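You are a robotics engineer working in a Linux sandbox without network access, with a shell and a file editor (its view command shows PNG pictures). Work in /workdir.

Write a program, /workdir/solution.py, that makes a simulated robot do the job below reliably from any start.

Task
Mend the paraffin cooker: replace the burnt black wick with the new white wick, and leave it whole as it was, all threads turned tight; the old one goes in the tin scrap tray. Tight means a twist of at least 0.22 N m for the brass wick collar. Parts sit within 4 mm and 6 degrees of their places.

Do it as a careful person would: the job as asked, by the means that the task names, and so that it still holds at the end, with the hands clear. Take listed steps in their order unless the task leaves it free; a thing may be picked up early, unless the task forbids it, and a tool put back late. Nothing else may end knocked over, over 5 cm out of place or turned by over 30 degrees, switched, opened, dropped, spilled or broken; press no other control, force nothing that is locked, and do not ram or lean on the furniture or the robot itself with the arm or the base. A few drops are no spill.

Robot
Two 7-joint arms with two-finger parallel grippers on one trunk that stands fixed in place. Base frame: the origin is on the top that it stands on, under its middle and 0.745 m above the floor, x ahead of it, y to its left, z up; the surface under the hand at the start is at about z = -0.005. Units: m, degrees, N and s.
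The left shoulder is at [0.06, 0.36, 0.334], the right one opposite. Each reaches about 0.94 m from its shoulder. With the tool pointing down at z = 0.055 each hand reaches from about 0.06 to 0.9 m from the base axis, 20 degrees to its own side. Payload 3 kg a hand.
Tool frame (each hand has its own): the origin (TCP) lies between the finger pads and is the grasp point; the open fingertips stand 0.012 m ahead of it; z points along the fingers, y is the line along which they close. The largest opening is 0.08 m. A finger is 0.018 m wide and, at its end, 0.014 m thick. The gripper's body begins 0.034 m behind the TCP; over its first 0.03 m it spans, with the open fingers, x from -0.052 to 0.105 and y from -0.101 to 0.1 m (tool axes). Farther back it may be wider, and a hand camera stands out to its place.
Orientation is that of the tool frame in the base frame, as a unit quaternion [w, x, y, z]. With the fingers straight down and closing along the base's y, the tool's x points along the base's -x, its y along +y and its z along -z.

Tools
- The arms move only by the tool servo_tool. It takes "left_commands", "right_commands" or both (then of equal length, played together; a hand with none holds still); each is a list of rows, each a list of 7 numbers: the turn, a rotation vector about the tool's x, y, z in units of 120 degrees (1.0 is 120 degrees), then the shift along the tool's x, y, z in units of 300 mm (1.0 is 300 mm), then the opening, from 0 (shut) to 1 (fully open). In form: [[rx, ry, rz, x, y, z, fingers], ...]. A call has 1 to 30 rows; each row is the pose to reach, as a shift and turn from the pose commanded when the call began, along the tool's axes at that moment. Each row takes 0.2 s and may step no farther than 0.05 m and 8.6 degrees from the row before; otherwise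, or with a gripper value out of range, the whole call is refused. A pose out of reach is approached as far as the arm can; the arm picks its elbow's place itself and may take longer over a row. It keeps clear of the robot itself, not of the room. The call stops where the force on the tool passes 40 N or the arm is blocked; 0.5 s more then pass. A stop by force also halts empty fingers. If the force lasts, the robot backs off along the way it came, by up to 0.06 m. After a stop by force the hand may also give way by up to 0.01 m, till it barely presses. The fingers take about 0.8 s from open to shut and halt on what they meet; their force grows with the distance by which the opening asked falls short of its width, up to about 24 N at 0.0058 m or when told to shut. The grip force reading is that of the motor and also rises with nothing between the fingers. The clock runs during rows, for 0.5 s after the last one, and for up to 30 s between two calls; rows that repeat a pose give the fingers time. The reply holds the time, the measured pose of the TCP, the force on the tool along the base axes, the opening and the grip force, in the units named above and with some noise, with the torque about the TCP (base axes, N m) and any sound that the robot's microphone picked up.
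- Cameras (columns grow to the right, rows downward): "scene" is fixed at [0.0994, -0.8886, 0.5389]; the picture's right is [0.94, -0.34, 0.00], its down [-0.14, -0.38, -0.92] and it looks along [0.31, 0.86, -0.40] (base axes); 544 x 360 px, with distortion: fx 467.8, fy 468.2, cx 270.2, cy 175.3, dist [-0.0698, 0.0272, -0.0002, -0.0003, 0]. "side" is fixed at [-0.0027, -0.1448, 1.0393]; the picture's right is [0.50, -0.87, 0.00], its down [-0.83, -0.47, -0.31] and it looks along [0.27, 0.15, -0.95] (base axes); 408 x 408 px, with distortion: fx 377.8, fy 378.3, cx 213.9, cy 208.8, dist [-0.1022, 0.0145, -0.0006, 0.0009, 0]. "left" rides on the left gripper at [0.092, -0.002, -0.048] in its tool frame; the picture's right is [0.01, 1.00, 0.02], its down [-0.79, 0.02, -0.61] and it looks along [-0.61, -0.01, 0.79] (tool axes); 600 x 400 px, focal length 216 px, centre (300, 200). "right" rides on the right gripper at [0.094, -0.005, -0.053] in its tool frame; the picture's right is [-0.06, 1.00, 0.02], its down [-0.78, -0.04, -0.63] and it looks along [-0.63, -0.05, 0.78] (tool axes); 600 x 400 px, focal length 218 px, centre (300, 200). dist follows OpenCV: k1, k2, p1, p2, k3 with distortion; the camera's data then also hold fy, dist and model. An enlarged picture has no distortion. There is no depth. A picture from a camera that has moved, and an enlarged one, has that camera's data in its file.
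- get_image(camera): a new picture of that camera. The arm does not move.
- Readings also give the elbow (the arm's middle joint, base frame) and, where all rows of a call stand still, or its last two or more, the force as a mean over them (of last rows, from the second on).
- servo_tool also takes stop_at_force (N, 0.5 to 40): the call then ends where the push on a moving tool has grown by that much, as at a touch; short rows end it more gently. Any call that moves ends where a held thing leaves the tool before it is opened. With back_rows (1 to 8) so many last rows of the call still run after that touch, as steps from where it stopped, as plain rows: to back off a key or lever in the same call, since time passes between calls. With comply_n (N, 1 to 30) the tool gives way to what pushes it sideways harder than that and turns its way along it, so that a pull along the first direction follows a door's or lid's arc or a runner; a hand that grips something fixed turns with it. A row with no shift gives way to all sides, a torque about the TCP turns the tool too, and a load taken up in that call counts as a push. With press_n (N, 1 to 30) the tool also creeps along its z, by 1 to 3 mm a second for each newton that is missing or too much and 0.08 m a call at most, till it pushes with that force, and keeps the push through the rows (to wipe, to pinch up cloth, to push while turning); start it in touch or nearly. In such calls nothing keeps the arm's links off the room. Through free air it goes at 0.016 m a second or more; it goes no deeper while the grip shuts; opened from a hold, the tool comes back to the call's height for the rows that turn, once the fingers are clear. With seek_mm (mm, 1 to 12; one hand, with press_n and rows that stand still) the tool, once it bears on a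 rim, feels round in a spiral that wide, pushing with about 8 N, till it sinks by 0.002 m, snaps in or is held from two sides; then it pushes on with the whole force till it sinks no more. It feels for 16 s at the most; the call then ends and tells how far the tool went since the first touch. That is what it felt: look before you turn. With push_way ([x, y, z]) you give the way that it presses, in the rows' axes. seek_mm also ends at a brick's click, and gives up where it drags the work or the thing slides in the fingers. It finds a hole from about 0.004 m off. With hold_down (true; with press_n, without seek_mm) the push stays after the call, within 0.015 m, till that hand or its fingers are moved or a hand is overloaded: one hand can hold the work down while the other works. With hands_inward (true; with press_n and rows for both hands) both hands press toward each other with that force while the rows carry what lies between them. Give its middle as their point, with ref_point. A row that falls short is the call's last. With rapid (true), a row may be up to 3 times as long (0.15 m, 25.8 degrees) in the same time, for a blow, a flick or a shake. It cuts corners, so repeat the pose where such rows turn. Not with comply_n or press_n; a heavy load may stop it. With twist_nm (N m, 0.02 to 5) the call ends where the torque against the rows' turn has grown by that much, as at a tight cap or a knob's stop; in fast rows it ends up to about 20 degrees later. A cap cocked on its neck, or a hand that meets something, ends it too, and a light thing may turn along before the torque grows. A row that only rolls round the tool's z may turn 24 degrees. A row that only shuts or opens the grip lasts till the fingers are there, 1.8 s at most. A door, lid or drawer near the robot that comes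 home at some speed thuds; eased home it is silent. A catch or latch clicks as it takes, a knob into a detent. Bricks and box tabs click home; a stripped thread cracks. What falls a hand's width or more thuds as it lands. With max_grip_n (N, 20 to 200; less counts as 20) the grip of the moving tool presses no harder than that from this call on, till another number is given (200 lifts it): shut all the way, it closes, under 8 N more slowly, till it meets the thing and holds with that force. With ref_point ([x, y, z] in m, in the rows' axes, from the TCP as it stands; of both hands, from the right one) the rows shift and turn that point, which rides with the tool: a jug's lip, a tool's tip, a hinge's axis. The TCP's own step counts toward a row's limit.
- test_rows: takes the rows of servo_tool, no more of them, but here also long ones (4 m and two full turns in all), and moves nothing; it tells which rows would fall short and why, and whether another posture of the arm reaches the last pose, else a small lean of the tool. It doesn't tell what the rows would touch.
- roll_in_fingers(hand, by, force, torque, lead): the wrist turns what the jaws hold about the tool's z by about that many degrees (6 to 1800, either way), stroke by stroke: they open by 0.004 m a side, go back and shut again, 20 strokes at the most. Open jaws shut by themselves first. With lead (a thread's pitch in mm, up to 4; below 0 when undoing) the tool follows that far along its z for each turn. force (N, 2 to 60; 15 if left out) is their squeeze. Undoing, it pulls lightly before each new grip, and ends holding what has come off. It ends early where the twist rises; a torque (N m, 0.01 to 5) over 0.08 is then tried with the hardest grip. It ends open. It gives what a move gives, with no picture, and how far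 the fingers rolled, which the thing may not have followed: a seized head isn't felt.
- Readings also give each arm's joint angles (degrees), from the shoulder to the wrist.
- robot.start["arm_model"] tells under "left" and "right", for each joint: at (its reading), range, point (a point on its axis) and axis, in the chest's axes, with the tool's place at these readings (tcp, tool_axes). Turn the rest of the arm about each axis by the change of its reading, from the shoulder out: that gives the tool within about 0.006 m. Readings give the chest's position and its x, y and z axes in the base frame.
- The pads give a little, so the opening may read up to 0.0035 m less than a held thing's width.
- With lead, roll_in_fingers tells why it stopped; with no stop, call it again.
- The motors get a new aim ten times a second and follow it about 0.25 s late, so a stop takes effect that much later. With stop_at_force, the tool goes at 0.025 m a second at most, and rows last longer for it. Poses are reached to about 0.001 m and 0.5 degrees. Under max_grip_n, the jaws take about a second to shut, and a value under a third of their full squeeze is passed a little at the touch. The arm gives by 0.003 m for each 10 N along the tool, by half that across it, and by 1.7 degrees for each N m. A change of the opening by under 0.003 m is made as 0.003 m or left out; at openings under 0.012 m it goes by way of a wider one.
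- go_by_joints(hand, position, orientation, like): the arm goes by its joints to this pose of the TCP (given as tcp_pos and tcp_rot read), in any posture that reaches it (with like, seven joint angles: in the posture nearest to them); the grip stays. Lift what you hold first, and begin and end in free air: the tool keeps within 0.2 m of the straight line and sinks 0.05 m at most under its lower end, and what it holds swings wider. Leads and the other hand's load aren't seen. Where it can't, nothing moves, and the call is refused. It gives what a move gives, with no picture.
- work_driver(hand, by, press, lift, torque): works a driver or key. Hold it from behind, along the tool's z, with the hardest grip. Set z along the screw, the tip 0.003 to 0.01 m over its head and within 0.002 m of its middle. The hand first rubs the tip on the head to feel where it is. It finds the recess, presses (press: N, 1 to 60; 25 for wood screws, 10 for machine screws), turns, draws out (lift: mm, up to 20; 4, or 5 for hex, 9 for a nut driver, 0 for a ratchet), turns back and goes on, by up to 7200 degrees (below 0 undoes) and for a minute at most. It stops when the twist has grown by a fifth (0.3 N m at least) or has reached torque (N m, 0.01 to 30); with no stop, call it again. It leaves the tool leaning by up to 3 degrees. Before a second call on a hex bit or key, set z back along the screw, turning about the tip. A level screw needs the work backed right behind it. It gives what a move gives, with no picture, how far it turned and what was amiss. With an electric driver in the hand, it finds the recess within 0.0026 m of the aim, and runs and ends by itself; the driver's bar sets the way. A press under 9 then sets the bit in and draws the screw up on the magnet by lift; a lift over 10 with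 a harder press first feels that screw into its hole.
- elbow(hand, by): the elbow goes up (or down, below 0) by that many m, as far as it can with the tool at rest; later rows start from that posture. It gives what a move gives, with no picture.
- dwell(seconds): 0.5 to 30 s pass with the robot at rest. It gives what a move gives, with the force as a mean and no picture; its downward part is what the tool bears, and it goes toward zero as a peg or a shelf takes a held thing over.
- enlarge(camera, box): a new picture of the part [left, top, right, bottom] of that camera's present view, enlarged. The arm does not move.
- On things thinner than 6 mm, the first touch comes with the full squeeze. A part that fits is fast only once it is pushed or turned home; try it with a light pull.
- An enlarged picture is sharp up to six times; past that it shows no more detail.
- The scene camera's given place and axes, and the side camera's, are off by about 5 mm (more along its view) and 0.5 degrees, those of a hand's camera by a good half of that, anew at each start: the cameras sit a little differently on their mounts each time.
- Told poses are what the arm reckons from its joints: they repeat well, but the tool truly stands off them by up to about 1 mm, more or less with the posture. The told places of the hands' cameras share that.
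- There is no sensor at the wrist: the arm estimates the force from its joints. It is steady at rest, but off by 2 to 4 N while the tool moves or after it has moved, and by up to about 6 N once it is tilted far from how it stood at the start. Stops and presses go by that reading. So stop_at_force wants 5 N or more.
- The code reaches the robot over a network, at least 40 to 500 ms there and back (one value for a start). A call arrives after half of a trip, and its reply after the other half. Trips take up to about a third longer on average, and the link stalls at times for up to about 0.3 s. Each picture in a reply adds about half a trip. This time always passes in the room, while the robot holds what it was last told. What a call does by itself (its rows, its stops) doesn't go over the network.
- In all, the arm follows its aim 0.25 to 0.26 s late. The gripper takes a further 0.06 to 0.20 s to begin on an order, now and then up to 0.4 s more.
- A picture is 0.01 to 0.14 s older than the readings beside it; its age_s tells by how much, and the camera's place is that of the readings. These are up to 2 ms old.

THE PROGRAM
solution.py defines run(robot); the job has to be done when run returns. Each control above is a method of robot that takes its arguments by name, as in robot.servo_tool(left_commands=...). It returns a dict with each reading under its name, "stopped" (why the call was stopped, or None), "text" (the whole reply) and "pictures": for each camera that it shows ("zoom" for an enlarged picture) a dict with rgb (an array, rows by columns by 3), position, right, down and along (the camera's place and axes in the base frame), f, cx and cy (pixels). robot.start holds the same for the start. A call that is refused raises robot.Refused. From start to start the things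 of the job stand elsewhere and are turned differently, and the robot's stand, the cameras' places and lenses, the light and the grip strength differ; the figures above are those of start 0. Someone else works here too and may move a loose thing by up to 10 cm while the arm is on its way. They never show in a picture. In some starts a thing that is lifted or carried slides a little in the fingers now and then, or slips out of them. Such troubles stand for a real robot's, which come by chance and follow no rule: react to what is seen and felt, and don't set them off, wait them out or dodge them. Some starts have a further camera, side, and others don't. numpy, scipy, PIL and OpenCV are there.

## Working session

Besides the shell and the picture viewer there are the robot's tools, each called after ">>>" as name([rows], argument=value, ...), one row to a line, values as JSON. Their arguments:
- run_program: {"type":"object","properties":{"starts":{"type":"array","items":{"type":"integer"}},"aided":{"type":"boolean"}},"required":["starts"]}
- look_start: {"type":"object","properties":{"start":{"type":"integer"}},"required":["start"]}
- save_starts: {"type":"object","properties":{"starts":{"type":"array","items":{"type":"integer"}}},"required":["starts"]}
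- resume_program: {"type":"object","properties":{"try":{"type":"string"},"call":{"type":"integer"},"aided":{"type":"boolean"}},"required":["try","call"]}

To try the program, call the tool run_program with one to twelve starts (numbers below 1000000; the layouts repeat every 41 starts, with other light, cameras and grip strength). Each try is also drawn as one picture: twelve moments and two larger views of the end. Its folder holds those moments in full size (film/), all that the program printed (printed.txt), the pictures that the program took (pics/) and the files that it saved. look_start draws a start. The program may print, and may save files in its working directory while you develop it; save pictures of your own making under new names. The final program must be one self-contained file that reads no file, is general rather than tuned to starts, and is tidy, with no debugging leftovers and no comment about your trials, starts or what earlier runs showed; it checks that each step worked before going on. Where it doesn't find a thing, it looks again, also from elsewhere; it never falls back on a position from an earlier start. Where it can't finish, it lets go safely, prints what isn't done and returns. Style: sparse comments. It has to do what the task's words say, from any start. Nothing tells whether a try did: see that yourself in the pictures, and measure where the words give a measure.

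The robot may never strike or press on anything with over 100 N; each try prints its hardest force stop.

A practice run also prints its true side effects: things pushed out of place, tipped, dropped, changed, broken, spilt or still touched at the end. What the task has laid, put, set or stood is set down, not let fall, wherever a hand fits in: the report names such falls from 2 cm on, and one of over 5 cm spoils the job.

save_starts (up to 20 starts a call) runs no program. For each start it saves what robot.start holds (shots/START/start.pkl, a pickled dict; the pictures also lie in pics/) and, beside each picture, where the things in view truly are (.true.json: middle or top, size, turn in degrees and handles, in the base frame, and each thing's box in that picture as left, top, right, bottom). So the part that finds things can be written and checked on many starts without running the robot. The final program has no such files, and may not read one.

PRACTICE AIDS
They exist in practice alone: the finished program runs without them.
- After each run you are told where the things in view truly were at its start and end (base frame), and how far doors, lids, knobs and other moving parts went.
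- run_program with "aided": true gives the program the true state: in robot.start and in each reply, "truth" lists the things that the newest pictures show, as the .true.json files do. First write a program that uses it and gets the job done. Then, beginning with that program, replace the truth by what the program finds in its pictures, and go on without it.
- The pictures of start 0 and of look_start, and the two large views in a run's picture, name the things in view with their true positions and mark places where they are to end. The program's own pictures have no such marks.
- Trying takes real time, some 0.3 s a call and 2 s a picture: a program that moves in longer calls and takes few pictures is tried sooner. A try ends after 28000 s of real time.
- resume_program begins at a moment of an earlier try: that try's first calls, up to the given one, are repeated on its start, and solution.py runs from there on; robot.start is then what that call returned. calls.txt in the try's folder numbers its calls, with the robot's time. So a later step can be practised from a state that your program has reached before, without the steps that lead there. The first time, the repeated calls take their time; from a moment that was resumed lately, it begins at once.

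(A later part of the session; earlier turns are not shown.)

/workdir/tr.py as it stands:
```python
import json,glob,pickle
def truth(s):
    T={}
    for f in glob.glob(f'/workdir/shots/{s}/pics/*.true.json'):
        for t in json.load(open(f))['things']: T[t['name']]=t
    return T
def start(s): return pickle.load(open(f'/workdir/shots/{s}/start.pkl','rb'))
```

View /workdir/v/scenes.png

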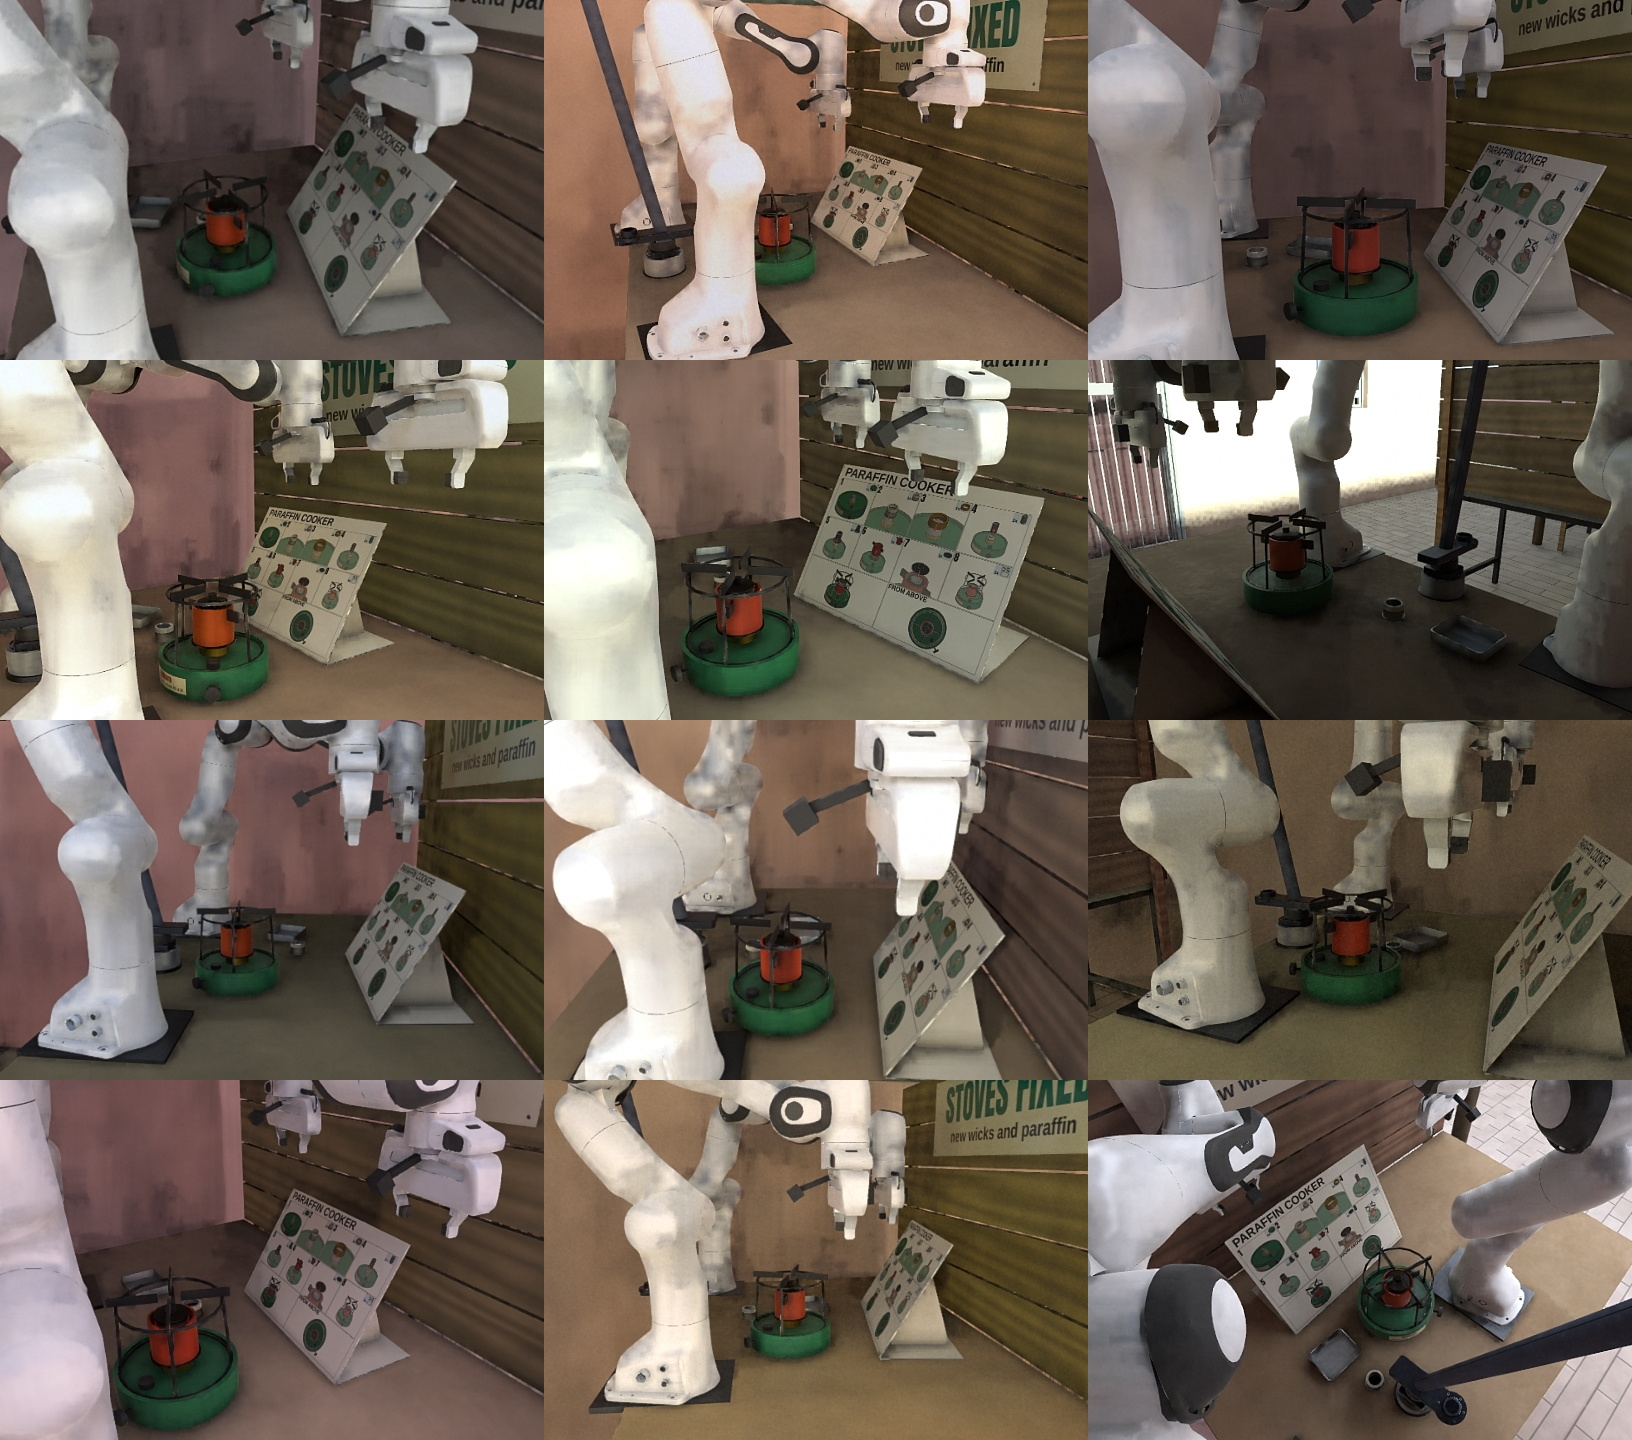

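View /workdir/v/sides.png

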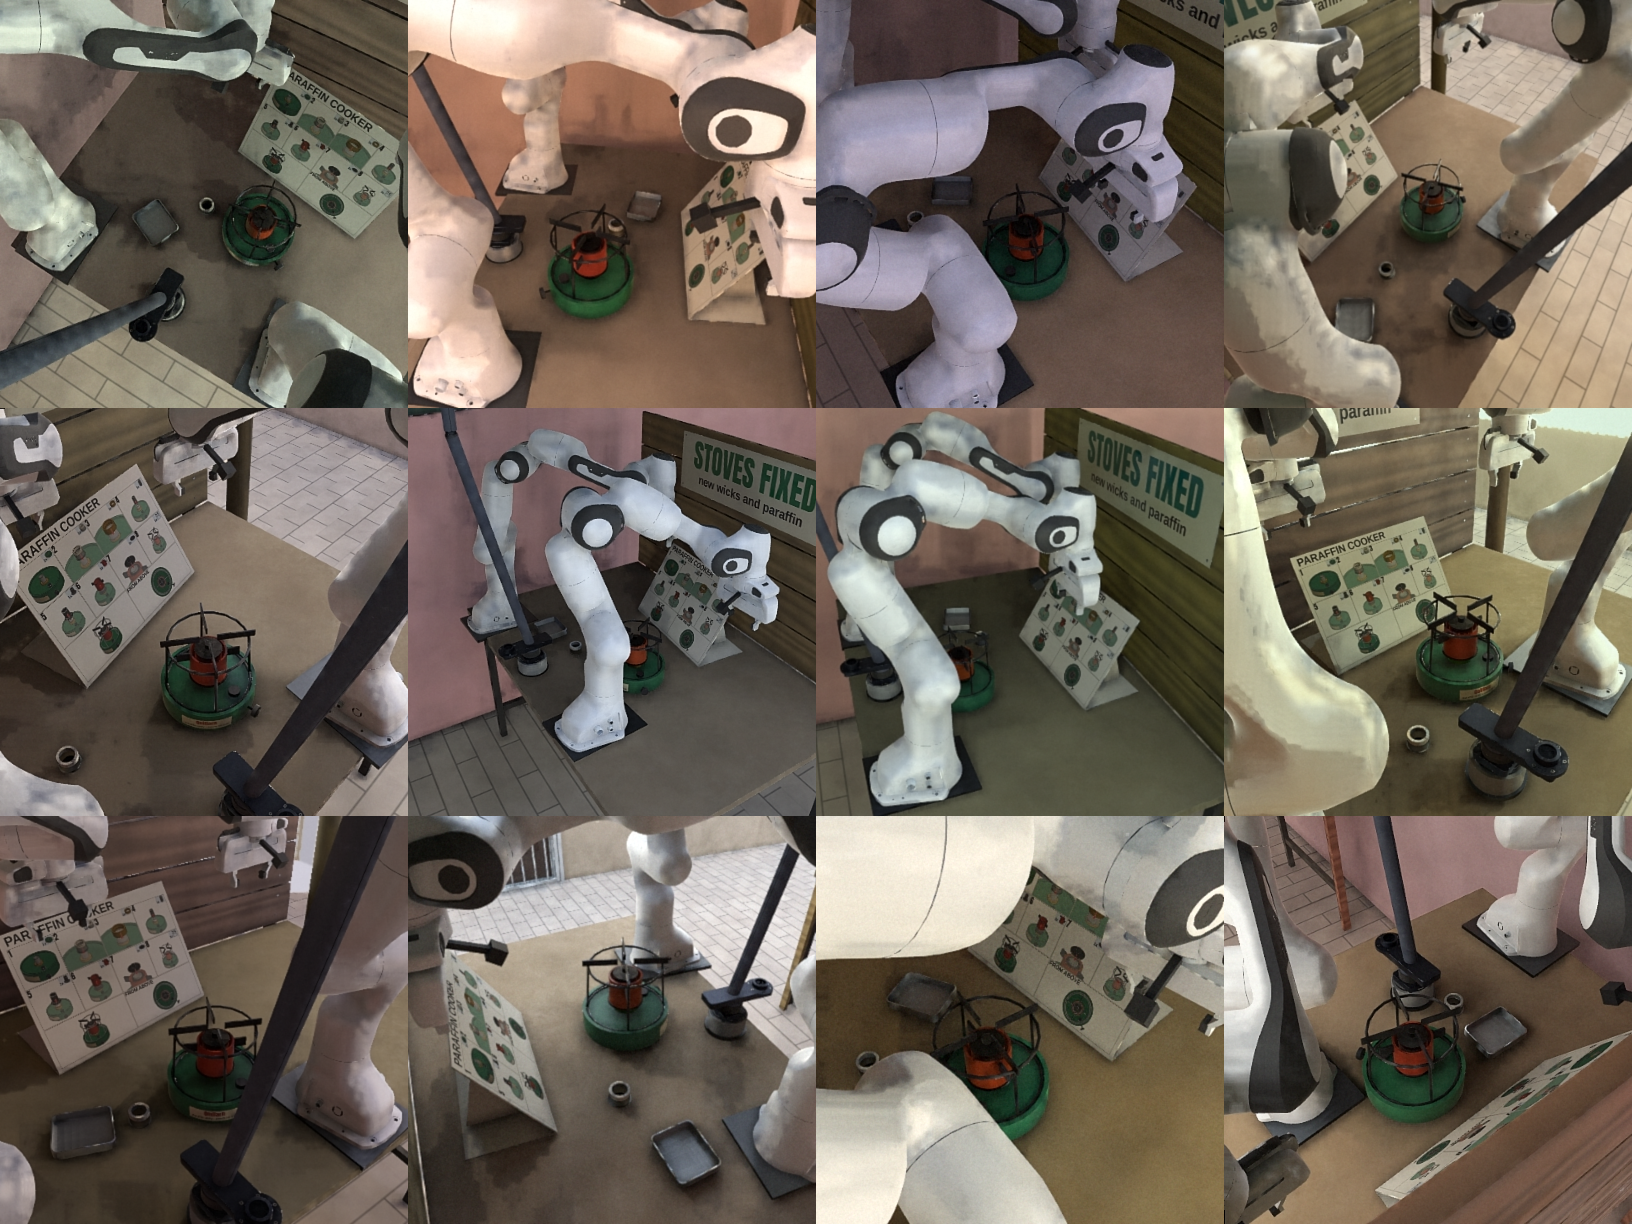

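```bash
cd /workdir && mkdir -p dev && cat > dev/lib0.py <<'E'
import numpy as np, cv2, pickle
from scipy.spatial.transform import Rotation as Rot

def q2R(q): return Rot.from_quat([q[1],q[2],q[3],q[0]]).as_matrix()
def R2q(R):
    x,y,z,w=Rot.from_matrix(R).as_quat(); return [w,x,y,z]
def Rz(a): return Rot.from_euler('z',a,degrees=True).as_matrix()
def Ry(a): return Rot.from_euler('y',a,degrees=True).as_matrix()
def Rx(a): return Rot.from_euler('x',a,degrees=True).as_matrix()
DOWN=np.diag([-1.,1,-1])
def down(yaw=0,pitch=0): return Rz(yaw)@DOWN@Ry(pitch)

class Bot:
    def __init__(s,robot):
        s.r=robot; s.last=robot.start; s.n=0
        s.g={h:min(1.0,robot.start[h+'_width']/0.08) if robot.start[h+'_finger_force']<5 else 0.0 for h in('left','right')}
        s.T={}
        s.upd(robot.start)
    def upd(s,rep):
        if 'left_tcp_pos' in rep: s.last=rep
        t=rep.get('truth')
        if t:
            if isinstance(t,dict): t=t.get('things',[])
            for x in t: s.T[x['name']]=x
        return rep
    def pose(s,h): return np.array(s.last[h+'_tcp_pos']),q2R(s.last[h+'_tcp_rot'])
    def say(s,h,tag=''):
        L=s.last; p,R=s.pose(h)
        print(tag,'t=%.1f'%L['clock'],p,'yaw %.1f'%np.degrees(np.arctan2(-R[1,0],-R[0,0])),'F',L[h+'_ft_force'],'T',L[h+'_torque'],'w',L[h+'_width'],L[h+'_finger_force'],'stop',L['stopped'],{k:v for k,v in L.items() if 'sound' in k or 'hear' in k})
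    def move(s,h,p=None,R=None,g=None,step=0.04,astep=8.0,hold=0,**kw):
        for _ in range(6):
            p0,R0=s.pose(h)
            pt=p0 if p is None else np.array(p,float); Rt=R0 if R is None else R
            if g is not None: s.g[h]=g
            d=R0.T@(pt-p0); rv=Rot.from_matrix(R0.T@Rt).as_rotvec(degrees=True)
            n=int(max(1,np.ceil(np.linalg.norm(d)/step),np.ceil(np.linalg.norm(rv)/astep)))
            m=min(n,30-hold)
            rows=[[*(rv*k/n/120),*(d*k/n/0.3),s.g[h]] for k in range(1,m+1)]
            rows+=[rows[-1]]*hold
            rep=s.upd(s.r.servo_tool(**{h+'_commands':[[float(v) for v in r] for r in rows]},**kw))
            if m==n or rep['stopped']: break
        return rep
    def grip(s,h,w,**kw):
        s.g[h]=w/0.08
        return s.upd(s.r.servo_tool(**{h+'_commands':[[0,0,0,0,0,0,s.g[h]]]},**kw))
    def keep(s,name,pic,h=None):
        s.n+=1
        cv2.imwrite('%s.png'%name,pic['rgb'][...,::-1])
        d=dict(pic); d['reading']={k:v for k,v in s.last.items() if k not in('pictures',)}; d['T']=dict(s.T)
        pickle.dump(d,open('%s.pkl'%name,'wb'))
    def snap(s,cam,name=None):
        rep=s.upd(s.r.get_image(camera=cam)); pic=rep['pictures'][cam]
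        if name: s.keep(name,pic)
        return pic
    def zoom(s,cam,box,name=None):
        rep=s.upd(s.r.enlarge(camera=cam,box=[int(v) for v in box])); pic=rep['pictures']['zoom']
        if name: s.keep(name,pic)
        return pic
    def zoom_at(s,cam,pic,P,rad,name=None):
        u=proj(pic,P); d=np.linalg.norm(P-pic['position']); r=pic['f']*rad/d
        H,W=pic['rgb'].shape[:2]
        return s.zoom(cam,[max(0,u[0]-r),max(0,u[1]-r),min(W,u[0]+r),min(H,u[1]+r)],name)
    def view(s,h,P,dist,yaw,pitch=0):
        R=down(yaw,pitch); c=np.array([0.093,-0.003,-0.05]); a=np.array([-0.62,0,0.785])
        return s.move(h,np.array(P)-R@(c+a*dist),R)
def proj(pic,P):
    d=np.asarray(P)-pic['position']
    z=d@pic['along']
    return np.stack([pic['cx']+pic['f']*(d@pic['right'])/z,pic['cy']+pic['f']*(d@pic['down'])/z],-1)
E
cat > dev/e1.py <<'E'
def run(robot):
    b=Bot(robot)
    print(robot.start.get('truth'))
    C=np.array(b.T['green paraffin cooker tank']['centre']); L=np.array(b.T['paraffin cooker leaflet']['centre'])
    rep=b.move('left',[0.35,0.3,0.35])
    print(rep['text'],rep.keys(),list(rep['pictures']))
    rep=b.move('right',[0.38,-0.17,0.33],down(-10,-15)); b.say('right')
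    p=b.snap('right','a0')
    z=b.zoom_at('right',p,L,0.24,'leaf')
    print({k:v for k,v in z.items() if k!='rgb'},z['rgb'].shape)
    u=proj(p,L)
    for i,dx in enumerate((-110,0,110)):
        for j,dy in enumerate((-55,55)):
            b.zoom('right',[u[0]+dx-70,u[1]+dy-70,u[0]+dx+70,u[1]+dy+70],'leaf%d%d'%(i,j))
    P=np.array([C[0],C[1],0.12])
    for i,(yaw,pitch,d) in enumerate([(0,38,0.26),(0,0,0.25),(60,0,0.25),(120,0,0.25),(90,-25,0.33),(-60,0,0.25)]):
        b.view('right',P,d,yaw,pitch); b.say('right')
        p=b.snap('right','c%d'%i)
        b.zoom_at('right',p,P,0.13,'cz%d'%i)
        b.zoom_at('right',p,P,0.06,'czz%d'%i)
        b.move('right',b.pose('right')[0]*[1,1,0]+[0,0,0.3])
    W=np.array(b.T['new white wick']['centre'])
    b.move('right',[0.35,-0.4,0.35],down(0))
    b.move('left',[W[0],W[1],0.3],down(-60))
    b.view('left',W,0.16,-60,0)
    p=b.snap('left','w0'); b.zoom_at('left',p,W,0.04,'wz')
E
cat dev/lib0.py dev/e1.py > solution.py
```

```text
(no output)
```

>>> run_program(starts=[3], aided=true)

```text
start 3: the program ran to its end; ended at 42 s after 45 calls; force stops 0; side effects: none; picture: runs/003_start3/film.png
truly, at the start (base frame, m): green paraffin cooker tank middle [0.29, -0.195, 0.035], turned -68.0 degrees; new white wick middle [0.262, 0.042, 0.006], turned 79.0 degrees; flanged outer sleeve middle [0.29, -0.195, 0.097], turned -68.0 degrees; orange burner casing middle [0.29, -0.195, 0.098], turned -68.0 degrees; flame spreader middle [0.29, -0.195, 0.139], turned -68.0 degrees; black pot stand middle [0.29, -0.195, 0.105], turned -68.0 degrees; brass wick collar middle [0.29, -0.195, 0.052], turned -68.0 degrees; tin scrap tray top [0.225, 0.203, -0.006], turned -48.0 degrees; paraffin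 cooker leaflet middle [0.574, -0.036, 0.125], turned -85.0 degrees
truly, at the end (base frame, m): green paraffin cooker tank middle [0.29, -0.195, 0.035], turned -68.0 degrees; new white wick middle [0.262, 0.042, 0.006], turned 79.0 degrees; flanged outer sleeve middle [0.29, -0.195, 0.097], turned -68.0 degrees; orange burner casing middle [0.29, -0.195, 0.098], turned -68.0 degrees; flame spreader middle [0.29, -0.195, 0.139], turned -68.0 degrees; black pot stand middle [0.29, -0.195, 0.105], turned -68.0 degrees; brass wick collar middle [0.29, -0.195, 0.052], turned -68.0 degrees; tin scrap tray top [0.225, 0.203, -0.006], turned -48.0 degrees; tin scrap tray middle [0.225, 0.203, 0.003], turned -48.0 degrees; paraffin cooker leaflet middle [0.574, -0.036, 0.125], turned -85.0 degrees
': -68.0, 'tilt': 0, 'foot_top_z': [0.042, 0.062]}, {'name': 'tin scrap tray', 'top': [0.225, 0.203, -0.006], 'size': [0.108, 0.089], 'yaw': -48.0}, {'name': 'paraffin cooker leaflet', 'centre': [0.574, -0.036, 0.125], 'size': [0.426, 0.195, 0.269], 'yaw': -85.0, 'tilt': 0, 'foot_top_z': [-0.01, 0.259]}]
clock: 3.6
left_tcp_pos: [0.3501, 0.2997, 0.3504]
left_tcp_rot: [0.0, 0.0, 1.0, 0.0]
left_ft_force: [1.2, -2.0, 1.0]
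left_torque: [0.29, 0.08, -0.07]
left_width: 0.0801
left_finger_force: 0.1
left_joint angles: [21.5, -48.9, -8.4, 157.4, -6.7, 71.3, 18.1]
left_elbow: [-0.1069, 0.439, 0.6031]
right_tcp_pos: [0.4606, -0.5232, 0.3644]
right_tcp_rot: [0.0, 0.0, 1.0, 0.0]
right_ft_force: [-0.2, -0.1, 0.6]
right_torque: [-0.05, -0.06, -0.05]
right_width: 0.0801
right_finger_force: 0.1
right_joint angles: [-22.6, -21.4, 0.4, 136.3, 0.2, 65.1, -22.3]
right_elbow: [0.0251, -0.3449, 0.658]
left joints allow a turn about the tool's z of: [280.0, -140.0]
chest position: [0.0, -0.0001, 0.334]
chest axes: [[1.0, 0.0, 0.0], [0.0, 1.0, 0.0], [0.0, 0.0, 1.0]] dict_keys(['stopped', 'text', 'clock', 'left_tcp_pos', 'left_tcp_rot', 'left_ft_force', 'left_torque', 'left_width', 'left_finger_force', 'left_joint angles', 'left_elbow', 'right_tcp_pos', 'right_tcp_rot', 'right_ft_force', 'right_torque', 'right_width', 'right_finger_force', 'right_joint angles', 'right_elbow', "left joints allow a turn about the tool's z of", 'chest position', 'chest axes', 'truth', 'pictures']) []
 t=6.4 [ 0.3797 -0.1705  0.33  ] yaw -10.0 F [0.4, 0.3, 1.7] T [-0.16, 0.09, -0.11] w 0.0801 0.1 stop None {}
{'position': array([ 0.2859, -0.1554,  0.3569]), 'right': array([0.1801, 0.9776, 0.1093]), 'down': array([ 0.5909, -0.1963,  0.7825]), 'along': array([ 0.7865, -0.0763, -0.6129]), 'f': 324.3, 'cx': 194.6, 'cy': 232.4, 'age_s': 0.022} (400, 600, 3)
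 t=11.4 [ 0.3311 -0.192   0.2843] yaw 0.4 F [-1.7, -0.9, 1.0] T [0.08, -0.17, -0.12] w 0.0801 0.0 stop None {}
 t=15.3 [ 0.2281 -0.1914  0.2667] yaw -0.5 F [0.1, -0.3, 0.7] T [-0.01, 0.09, -0.04] w 0.0801 0.1 stop None {}
 t=19.5 [ 0.2566 -0.247   0.266 ] yaw 60.4 F [0.3, 0.6, 0.5] T [-0.04, 0.09, -0.15] w 0.0801 0.1 stop None {}
 t=23.8 [ 0.3178 -0.2496  0.2667] yaw 120.0 F [-0.7, 1.0, 1.5] T [-0.17, -0.03, -0.1] w 0.0801 0.1 stop None {}
 t=27.6 [ 0.287  -0.3848  0.2621] yaw 90.1 F [1.0, -0.2, 2.0] T [0.0, 0.09, 0.09] w 0.0801 0.1 stop None {}
 t=31.3 [ 0.282  -0.3318  0.2934] yaw 55.9 F [1.0, -0.5, 1.1] T [0.03, 0.13, 0.18] w 0.0801 0.1 stop None {}
```

```bash
cd /workdir; ls runs/003_start3 runs/003_start3/* | head -120; cat runs/003_start3/calls.txt | cut -c1-200 | head -20
cat > mont.py <<'E'
import sys,cv2,numpy as np
out=sys.argv[1]; cols=int(sys.argv[2]); fs=sys.argv[3:]
rot=False
if fs[0]=='-r': rot=True; fs=fs[1:]
ims=[]
for f in fs:
    i=cv2.imread(f)
    if rot: i=np.ascontiguousarray(i[::-1,::-1])
    i=(255*(i/255.)**0.7).astype(np.uint8)
    cv2.putText(i,f[-28:],(4,14),0,0.45,(0,255,255),1); ims.append(i)
h=max(i.shape[0] for i in ims); w=max(i.shape[1] for i in ims)
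rows=(len(ims)+cols-1)//cols
M=np.zeros((rows*h,cols*w,3),np.uint8)
for k,i in enumerate(ims): M[k//cols*h:k//cols*h+i.shape[0],k%cols*w:k%cols*w+i.shape[1]]=i
if M.shape[1]>1800: M=cv2.resize(M,None,fx=1800/M.shape[1],fy=1800/M.shape[1],interpolation=cv2.INTER_AREA)
cv2.imwrite(out,M)
E
```

```text
runs/003_start3/a0.pkl
runs/003_start3/a0.png
runs/003_start3/c0.pkl
runs/003_start3/c0.png
runs/003_start3/c1.pkl
runs/003_start3/c1.png
runs/003_start3/c2.pkl
runs/003_start3/c2.png
runs/003_start3/c3.pkl
runs/003_start3/c3.png
runs/003_start3/c4.pkl
runs/003_start3/c4.png
runs/003_start3/c5.pkl
runs/003_start3/c5.png
runs/003_start3/calls.txt
runs/003_start3/cz0.pkl
runs/003_start3/cz0.png
runs/003_start3/cz1.pkl
runs/003_start3/cz1.png
runs/003_start3/cz2.pkl
runs/003_start3/cz2.png
runs/003_start3/cz3.pkl
runs/003_start3/cz3.png
runs/003_start3/cz4.pkl
runs/003_start3/cz4.png
runs/003_start3/cz5.pkl
runs/003_start3/cz5.png
runs/003_start3/czz0.pkl
runs/003_start3/czz0.png
runs/003_start3/czz1.pkl
runs/003_start3/czz1.png
runs/003_start3/czz2.pkl
runs/003_start3/czz2.png
runs/003_start3/czz3.pkl
runs/003_start3/czz3.png
runs/003_start3/czz4.pkl
runs/003_start3/czz4.png
runs/003_start3/czz5.pkl
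runs/003_start3/czz5.png
runs/003_start3/film.png
runs/003_start3/leaf.pkl
runs/003_start3/leaf.png
runs/003_start3/leaf00.pkl
runs/003_start3/leaf00.png
runs/003_start3/leaf01.pkl
runs/003_start3/leaf01.png
runs/003_start3/leaf10.pkl
runs/003_start3/leaf10.png
runs/003_start3/leaf11.pkl
runs/003_start3/leaf11.png
runs/003_start3/leaf20.pkl
runs/003_start3/leaf20.png
runs/003_start3/leaf21.pkl
runs/003_start3/leaf21.png
runs/003_start3/printed.txt
runs/003_start3/solution.py
runs/003_start3/w0.pkl
runs/003_start3/w0.png
runs/003_start3/wz.pkl
runs/003_start3/wz.png

runs/003_start3:
a0.pkl
a0.png
c0.pkl
c0.png
c1.pkl
c1.png
c2.pkl
c2.png
c3.pkl
c3.png
c4.pkl
c4.png
c5.pkl
c5.png
calls.txt
cz0.pkl
cz0.png
cz1.pkl
cz1.png
cz2.pkl
cz2.png
cz3.pkl
cz3.png
cz4.pkl
cz4.png
cz5.pkl
cz5.png
czz0.pkl
czz0.png
czz1.pkl
czz1.png
czz2.pkl
czz2.png
czz3.pkl
czz3.png
czz4.pkl
czz4.png
czz5.pkl
czz5.png
film
film.png
leaf.pkl
leaf.png
leaf00.pkl
leaf00.png
leaf01.pkl
leaf01.png
leaf10.pkl
leaf10.png
leaf11.pkl
leaf11.png
leaf20.pkl
leaf20.png
leaf21.pkl
leaf21.png
pics
printed.txt
solution.py
1 3.6 s servo_tool
2 6.4 s servo_tool
3 6.6 s get_image
4 7.1 s enlarge
5 7.4 s enlarge
6 7.7 s enlarge
7 8.1 s enlarge
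8 8.4 s enlarge
9 8.8 s enlarge
10 9.1 s enlarge
11 11.4 s servo_tool
12 11.6 s get_image
13 12.1 s enlarge
14 12.4 s enlarge
15 13.5 s servo_tool
16 15.3 s servo_tool
17 15.5 s get_image
18 15.8 s enlarge
19 16.2 s enlarge
20 17.2 s servo_tool
```

```bash
cd /workdir/runs/003_start3 && python3 ../../mont.py ../../v/a.png 3 -r leaf21.png leaf11.png leaf01.png leaf20.png leaf10.png leaf00.png leaf.png w0.png wz.png;  python3 ../../mont.py ../../v/b.png 3 -r cz?.png czz?.png
```

```text
(no output)
```

View /workdir/v/a.png

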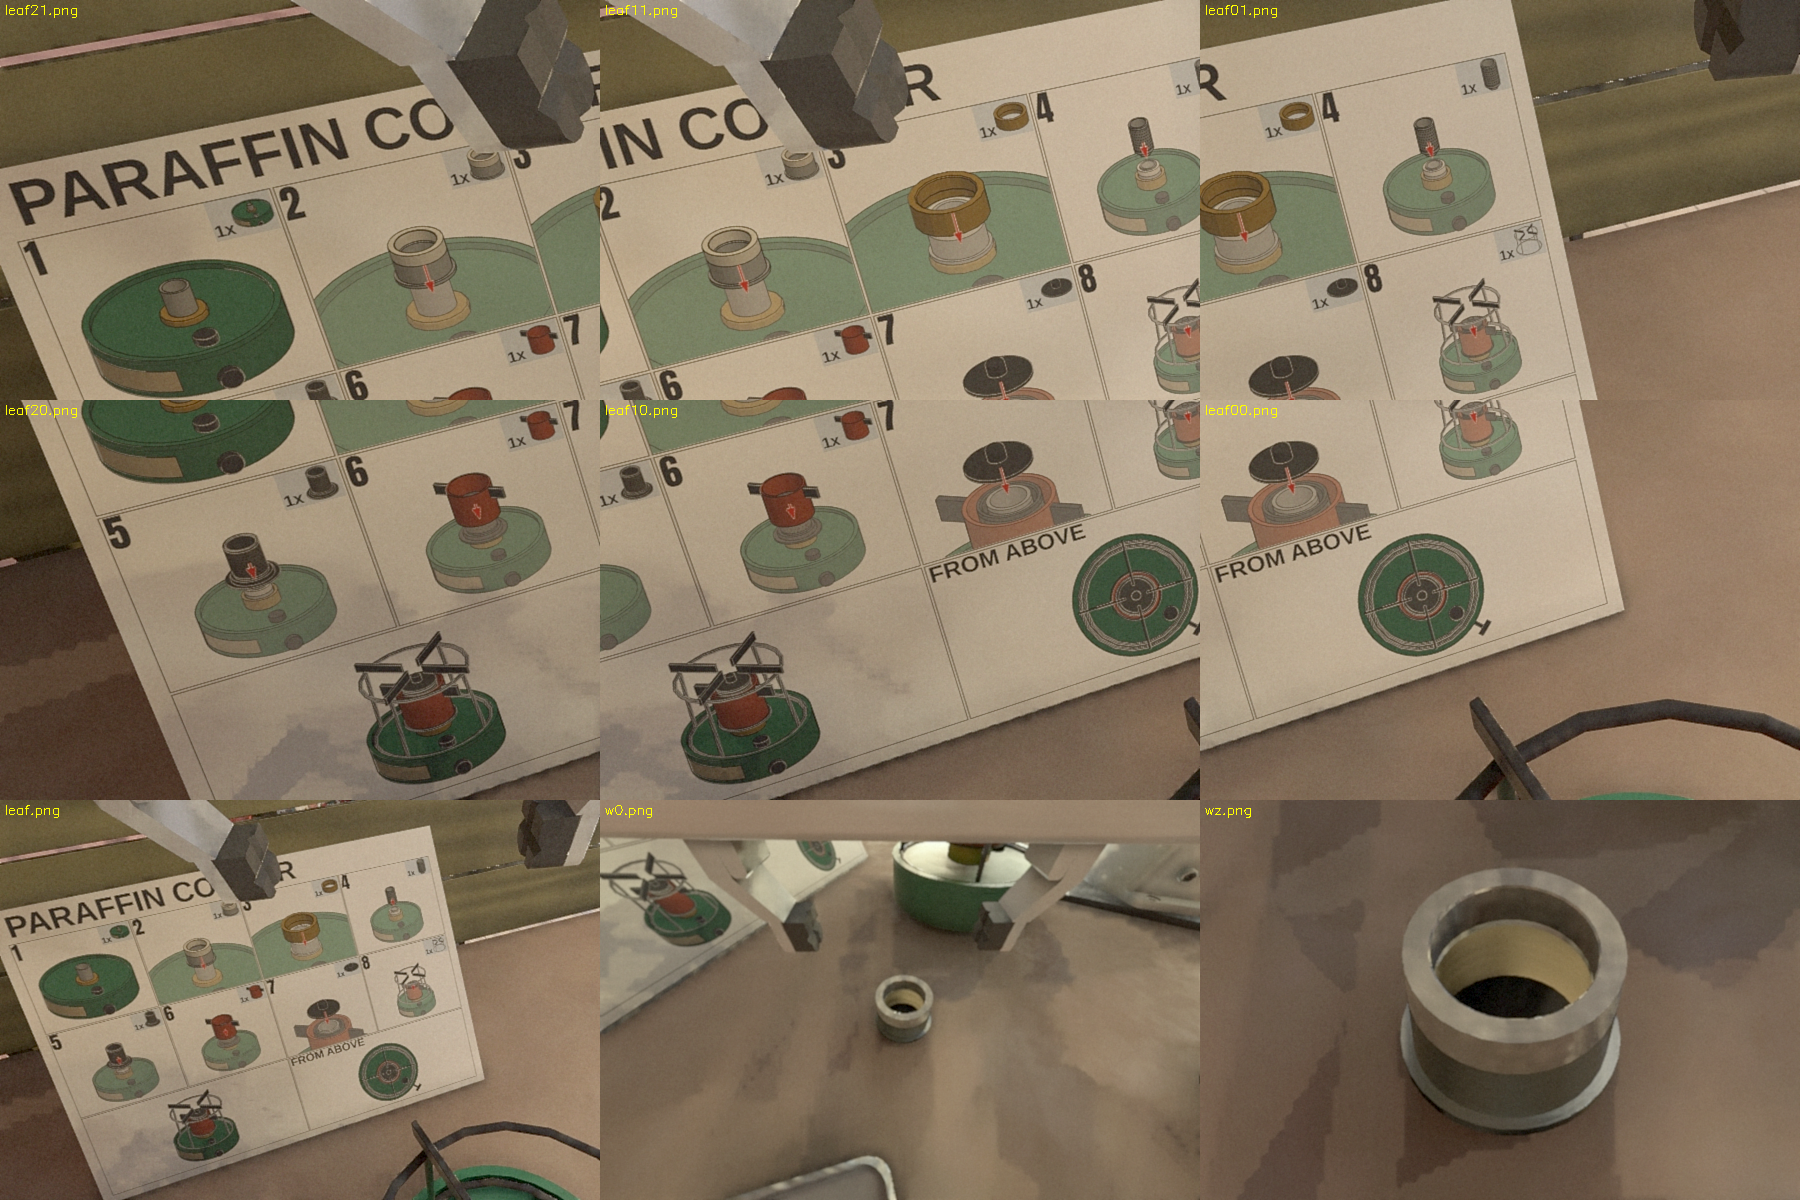

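View /workdir/v/b.png

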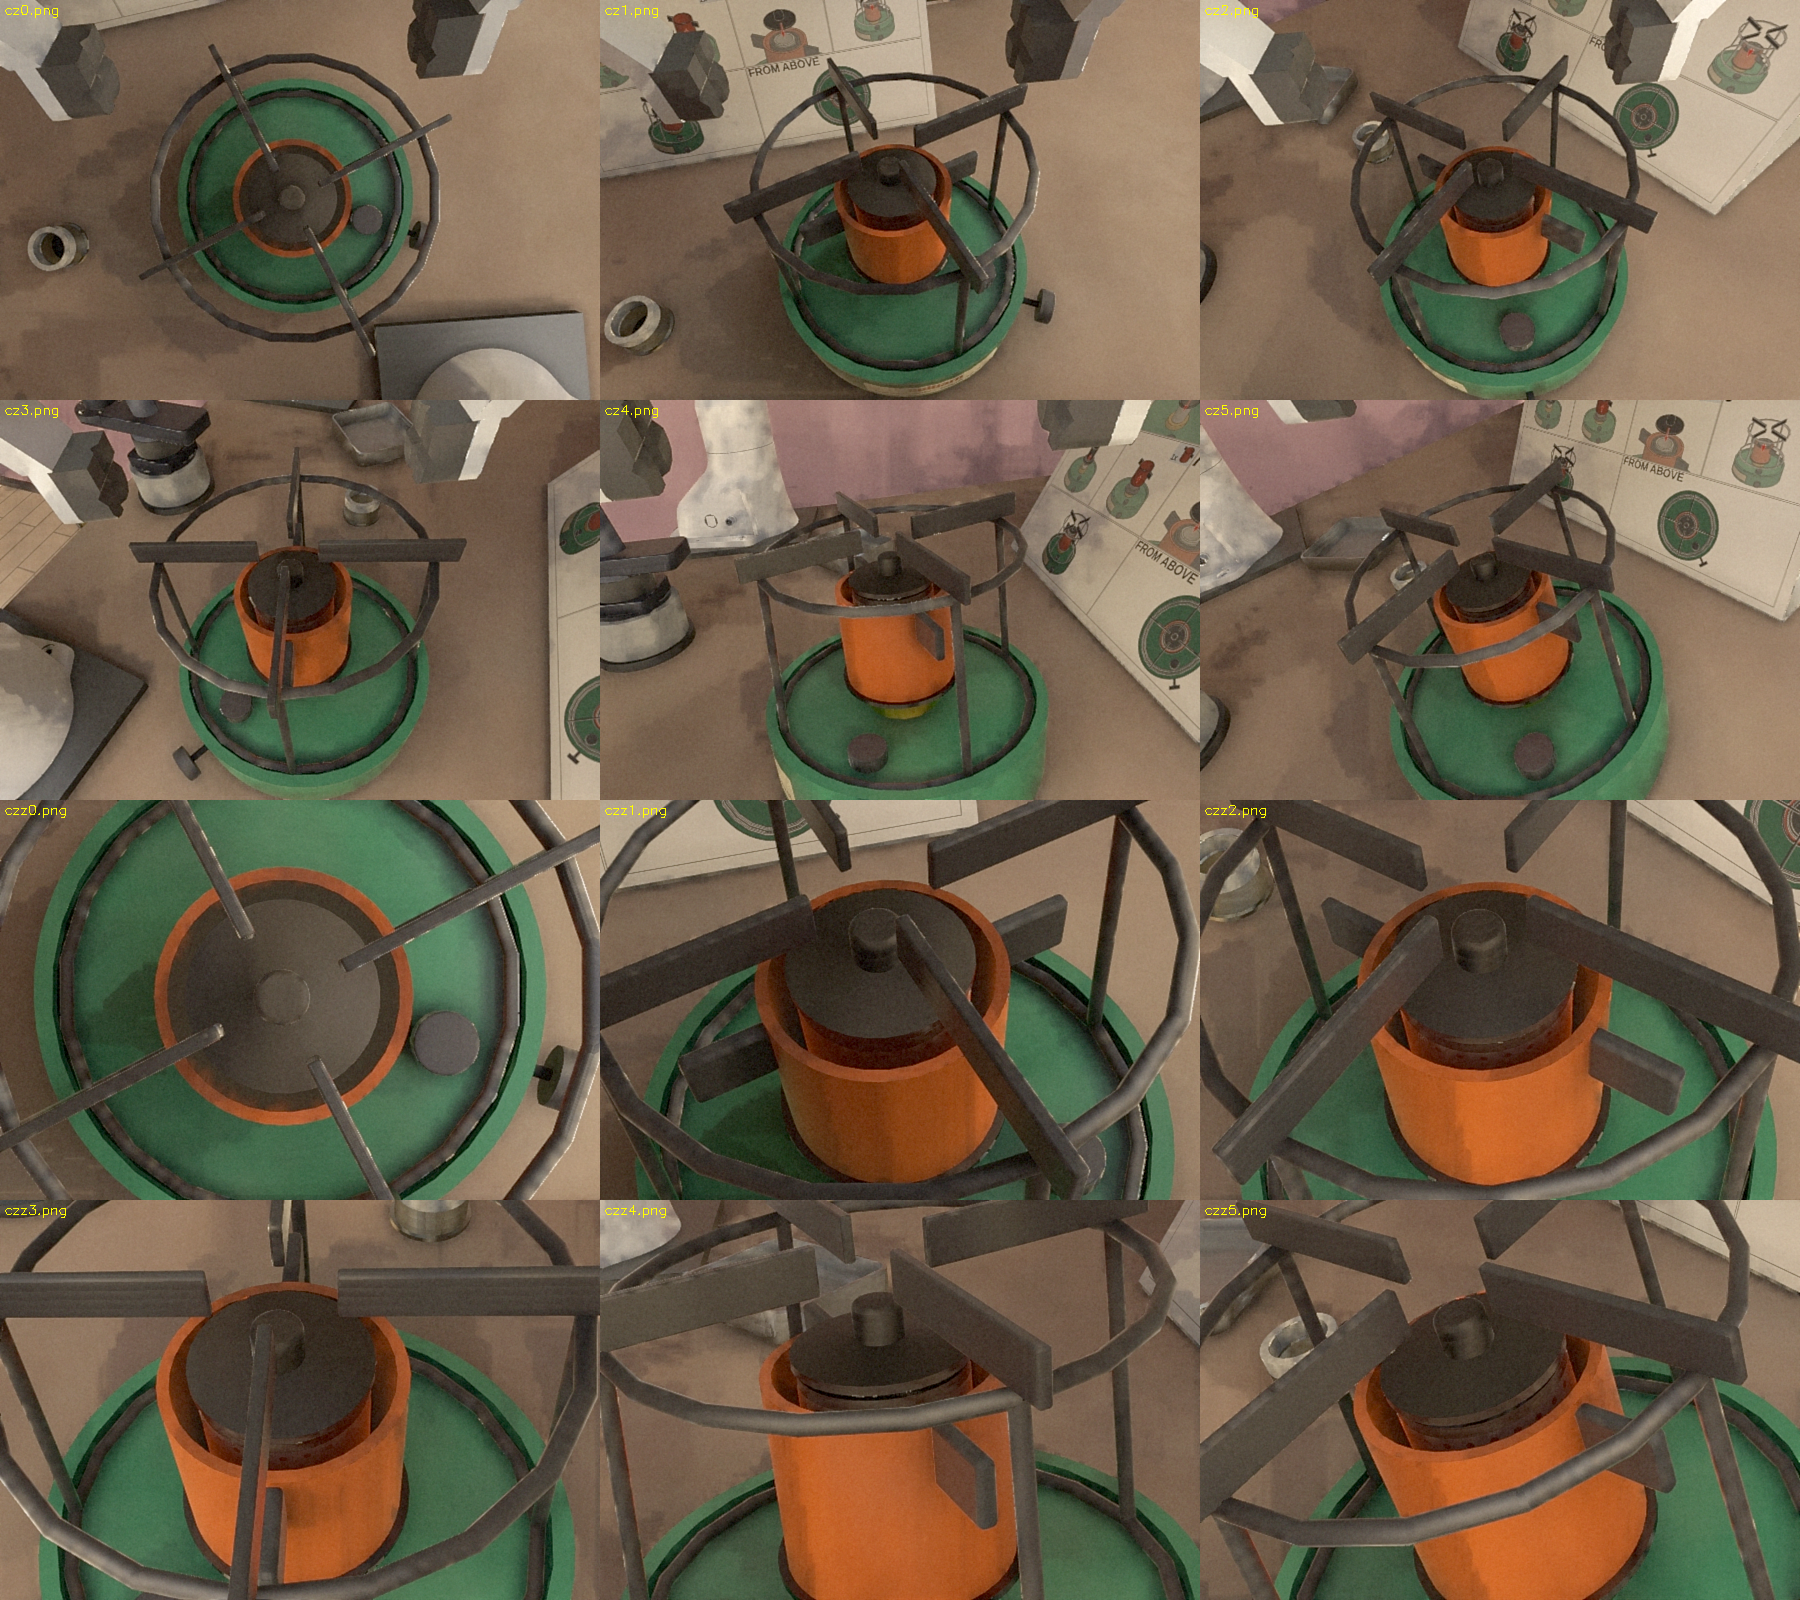

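```bash
cd /workdir && python3 -c "
from tr import *
import numpy as np, cv2
rows={}
for s in range(40):
    T=truth(s); t=T['green paraffin cooker tank']; 
    sc=(t['size'][0]/0.2+T['black pot stand']['size'][0]/0.1868)/2
    z0=np.mean([t['foot_top_z'][0],t['centre'][2]-t['size'][2]/2])
    for n,x in T.items():
        if 'foot_top_z' in x and 'leaflet' not in n: rows.setdefault(n,[]).append([*(np.array(x['size'])/sc),*((np.array(x['foot_top_z'])-z0)/sc)])
    tr=T.get('tin scrap tray'); 
    print(s,round(sc,3),round(z0,4),tr and (tr['size'],round(tr['top'][2]-z0,4)),T['paraffin cooker leaflet']['size'])
for n,r in rows.items(): print(n,(np.mean(r,0)*1000).round(2),(np.std(r,0)*1000).round(2))
def top(p,z=0):
    xs=np.linspace(0.95,-0.25,240); ys=np.linspace(0.9,-1.1,400)
    X,Y=np.meshgrid(xs,ys,indexing='ij'); P=np.stack([X,Y,0*X+z],-1)-p['position']
    zz=P@p['along']; a=P@p['right']/zz; b=P@p['down']/zz; r2=a*a+b*b
    d=p.get('dist',[0,0]); k=1+d[0]*r2+d[1]*r2*r2
    u=p['cx']+p['f']*a*k; v=p['cy']+p['f']*b*k; u[zz<0]=-5
    im=cv2.remap(p['rgb'],u.astype('f4'),v.astype('f4'),cv2.INTER_LINEAR)
    im=(255*(im/255.)**0.7).astype('u1')
    for x in np.arange(-0.2,0.95,0.2):
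      for y in np.arange(-1,0.9,0.2): cv2.circle(im,(int((0.9-y)*200),int((0.95-x)*200)),1,(255,255,0) if abs(x)>.01 and abs(y)>.01 else (255,0,0),-1)
    return im
ims=[]
for s in [0,3,5,6,11,12,15,16,18,21,24,25,29,35,36,38,19,23,34,28]:
    im=top(start(s)['pictures']['side']); cv2.putText(im,str(s),(5,15),0,0.5,(0,255,255)); ims.append(im)
cv2.imwrite('v/a.png',np.vstack([np.hstack(ims[i*4:i*4+4]) for i in range(5)])[...,::-1])
"
```

```text
0 0.98 -0.0055 ([0.104, 0.084], np.float64(0.0035)) [0.429, 0.197, 0.271]Traceback (most recent call last):
  File "<string>", line 12, in <module>
    print(s,round(sc,3),round(z0,4),tr and (tr['size'],round(tr['top'][2]-z0,4)),T['paraffin cooker leaflet']['size'])
                                                             ~~^^^^^^^
KeyError: 'top'
```

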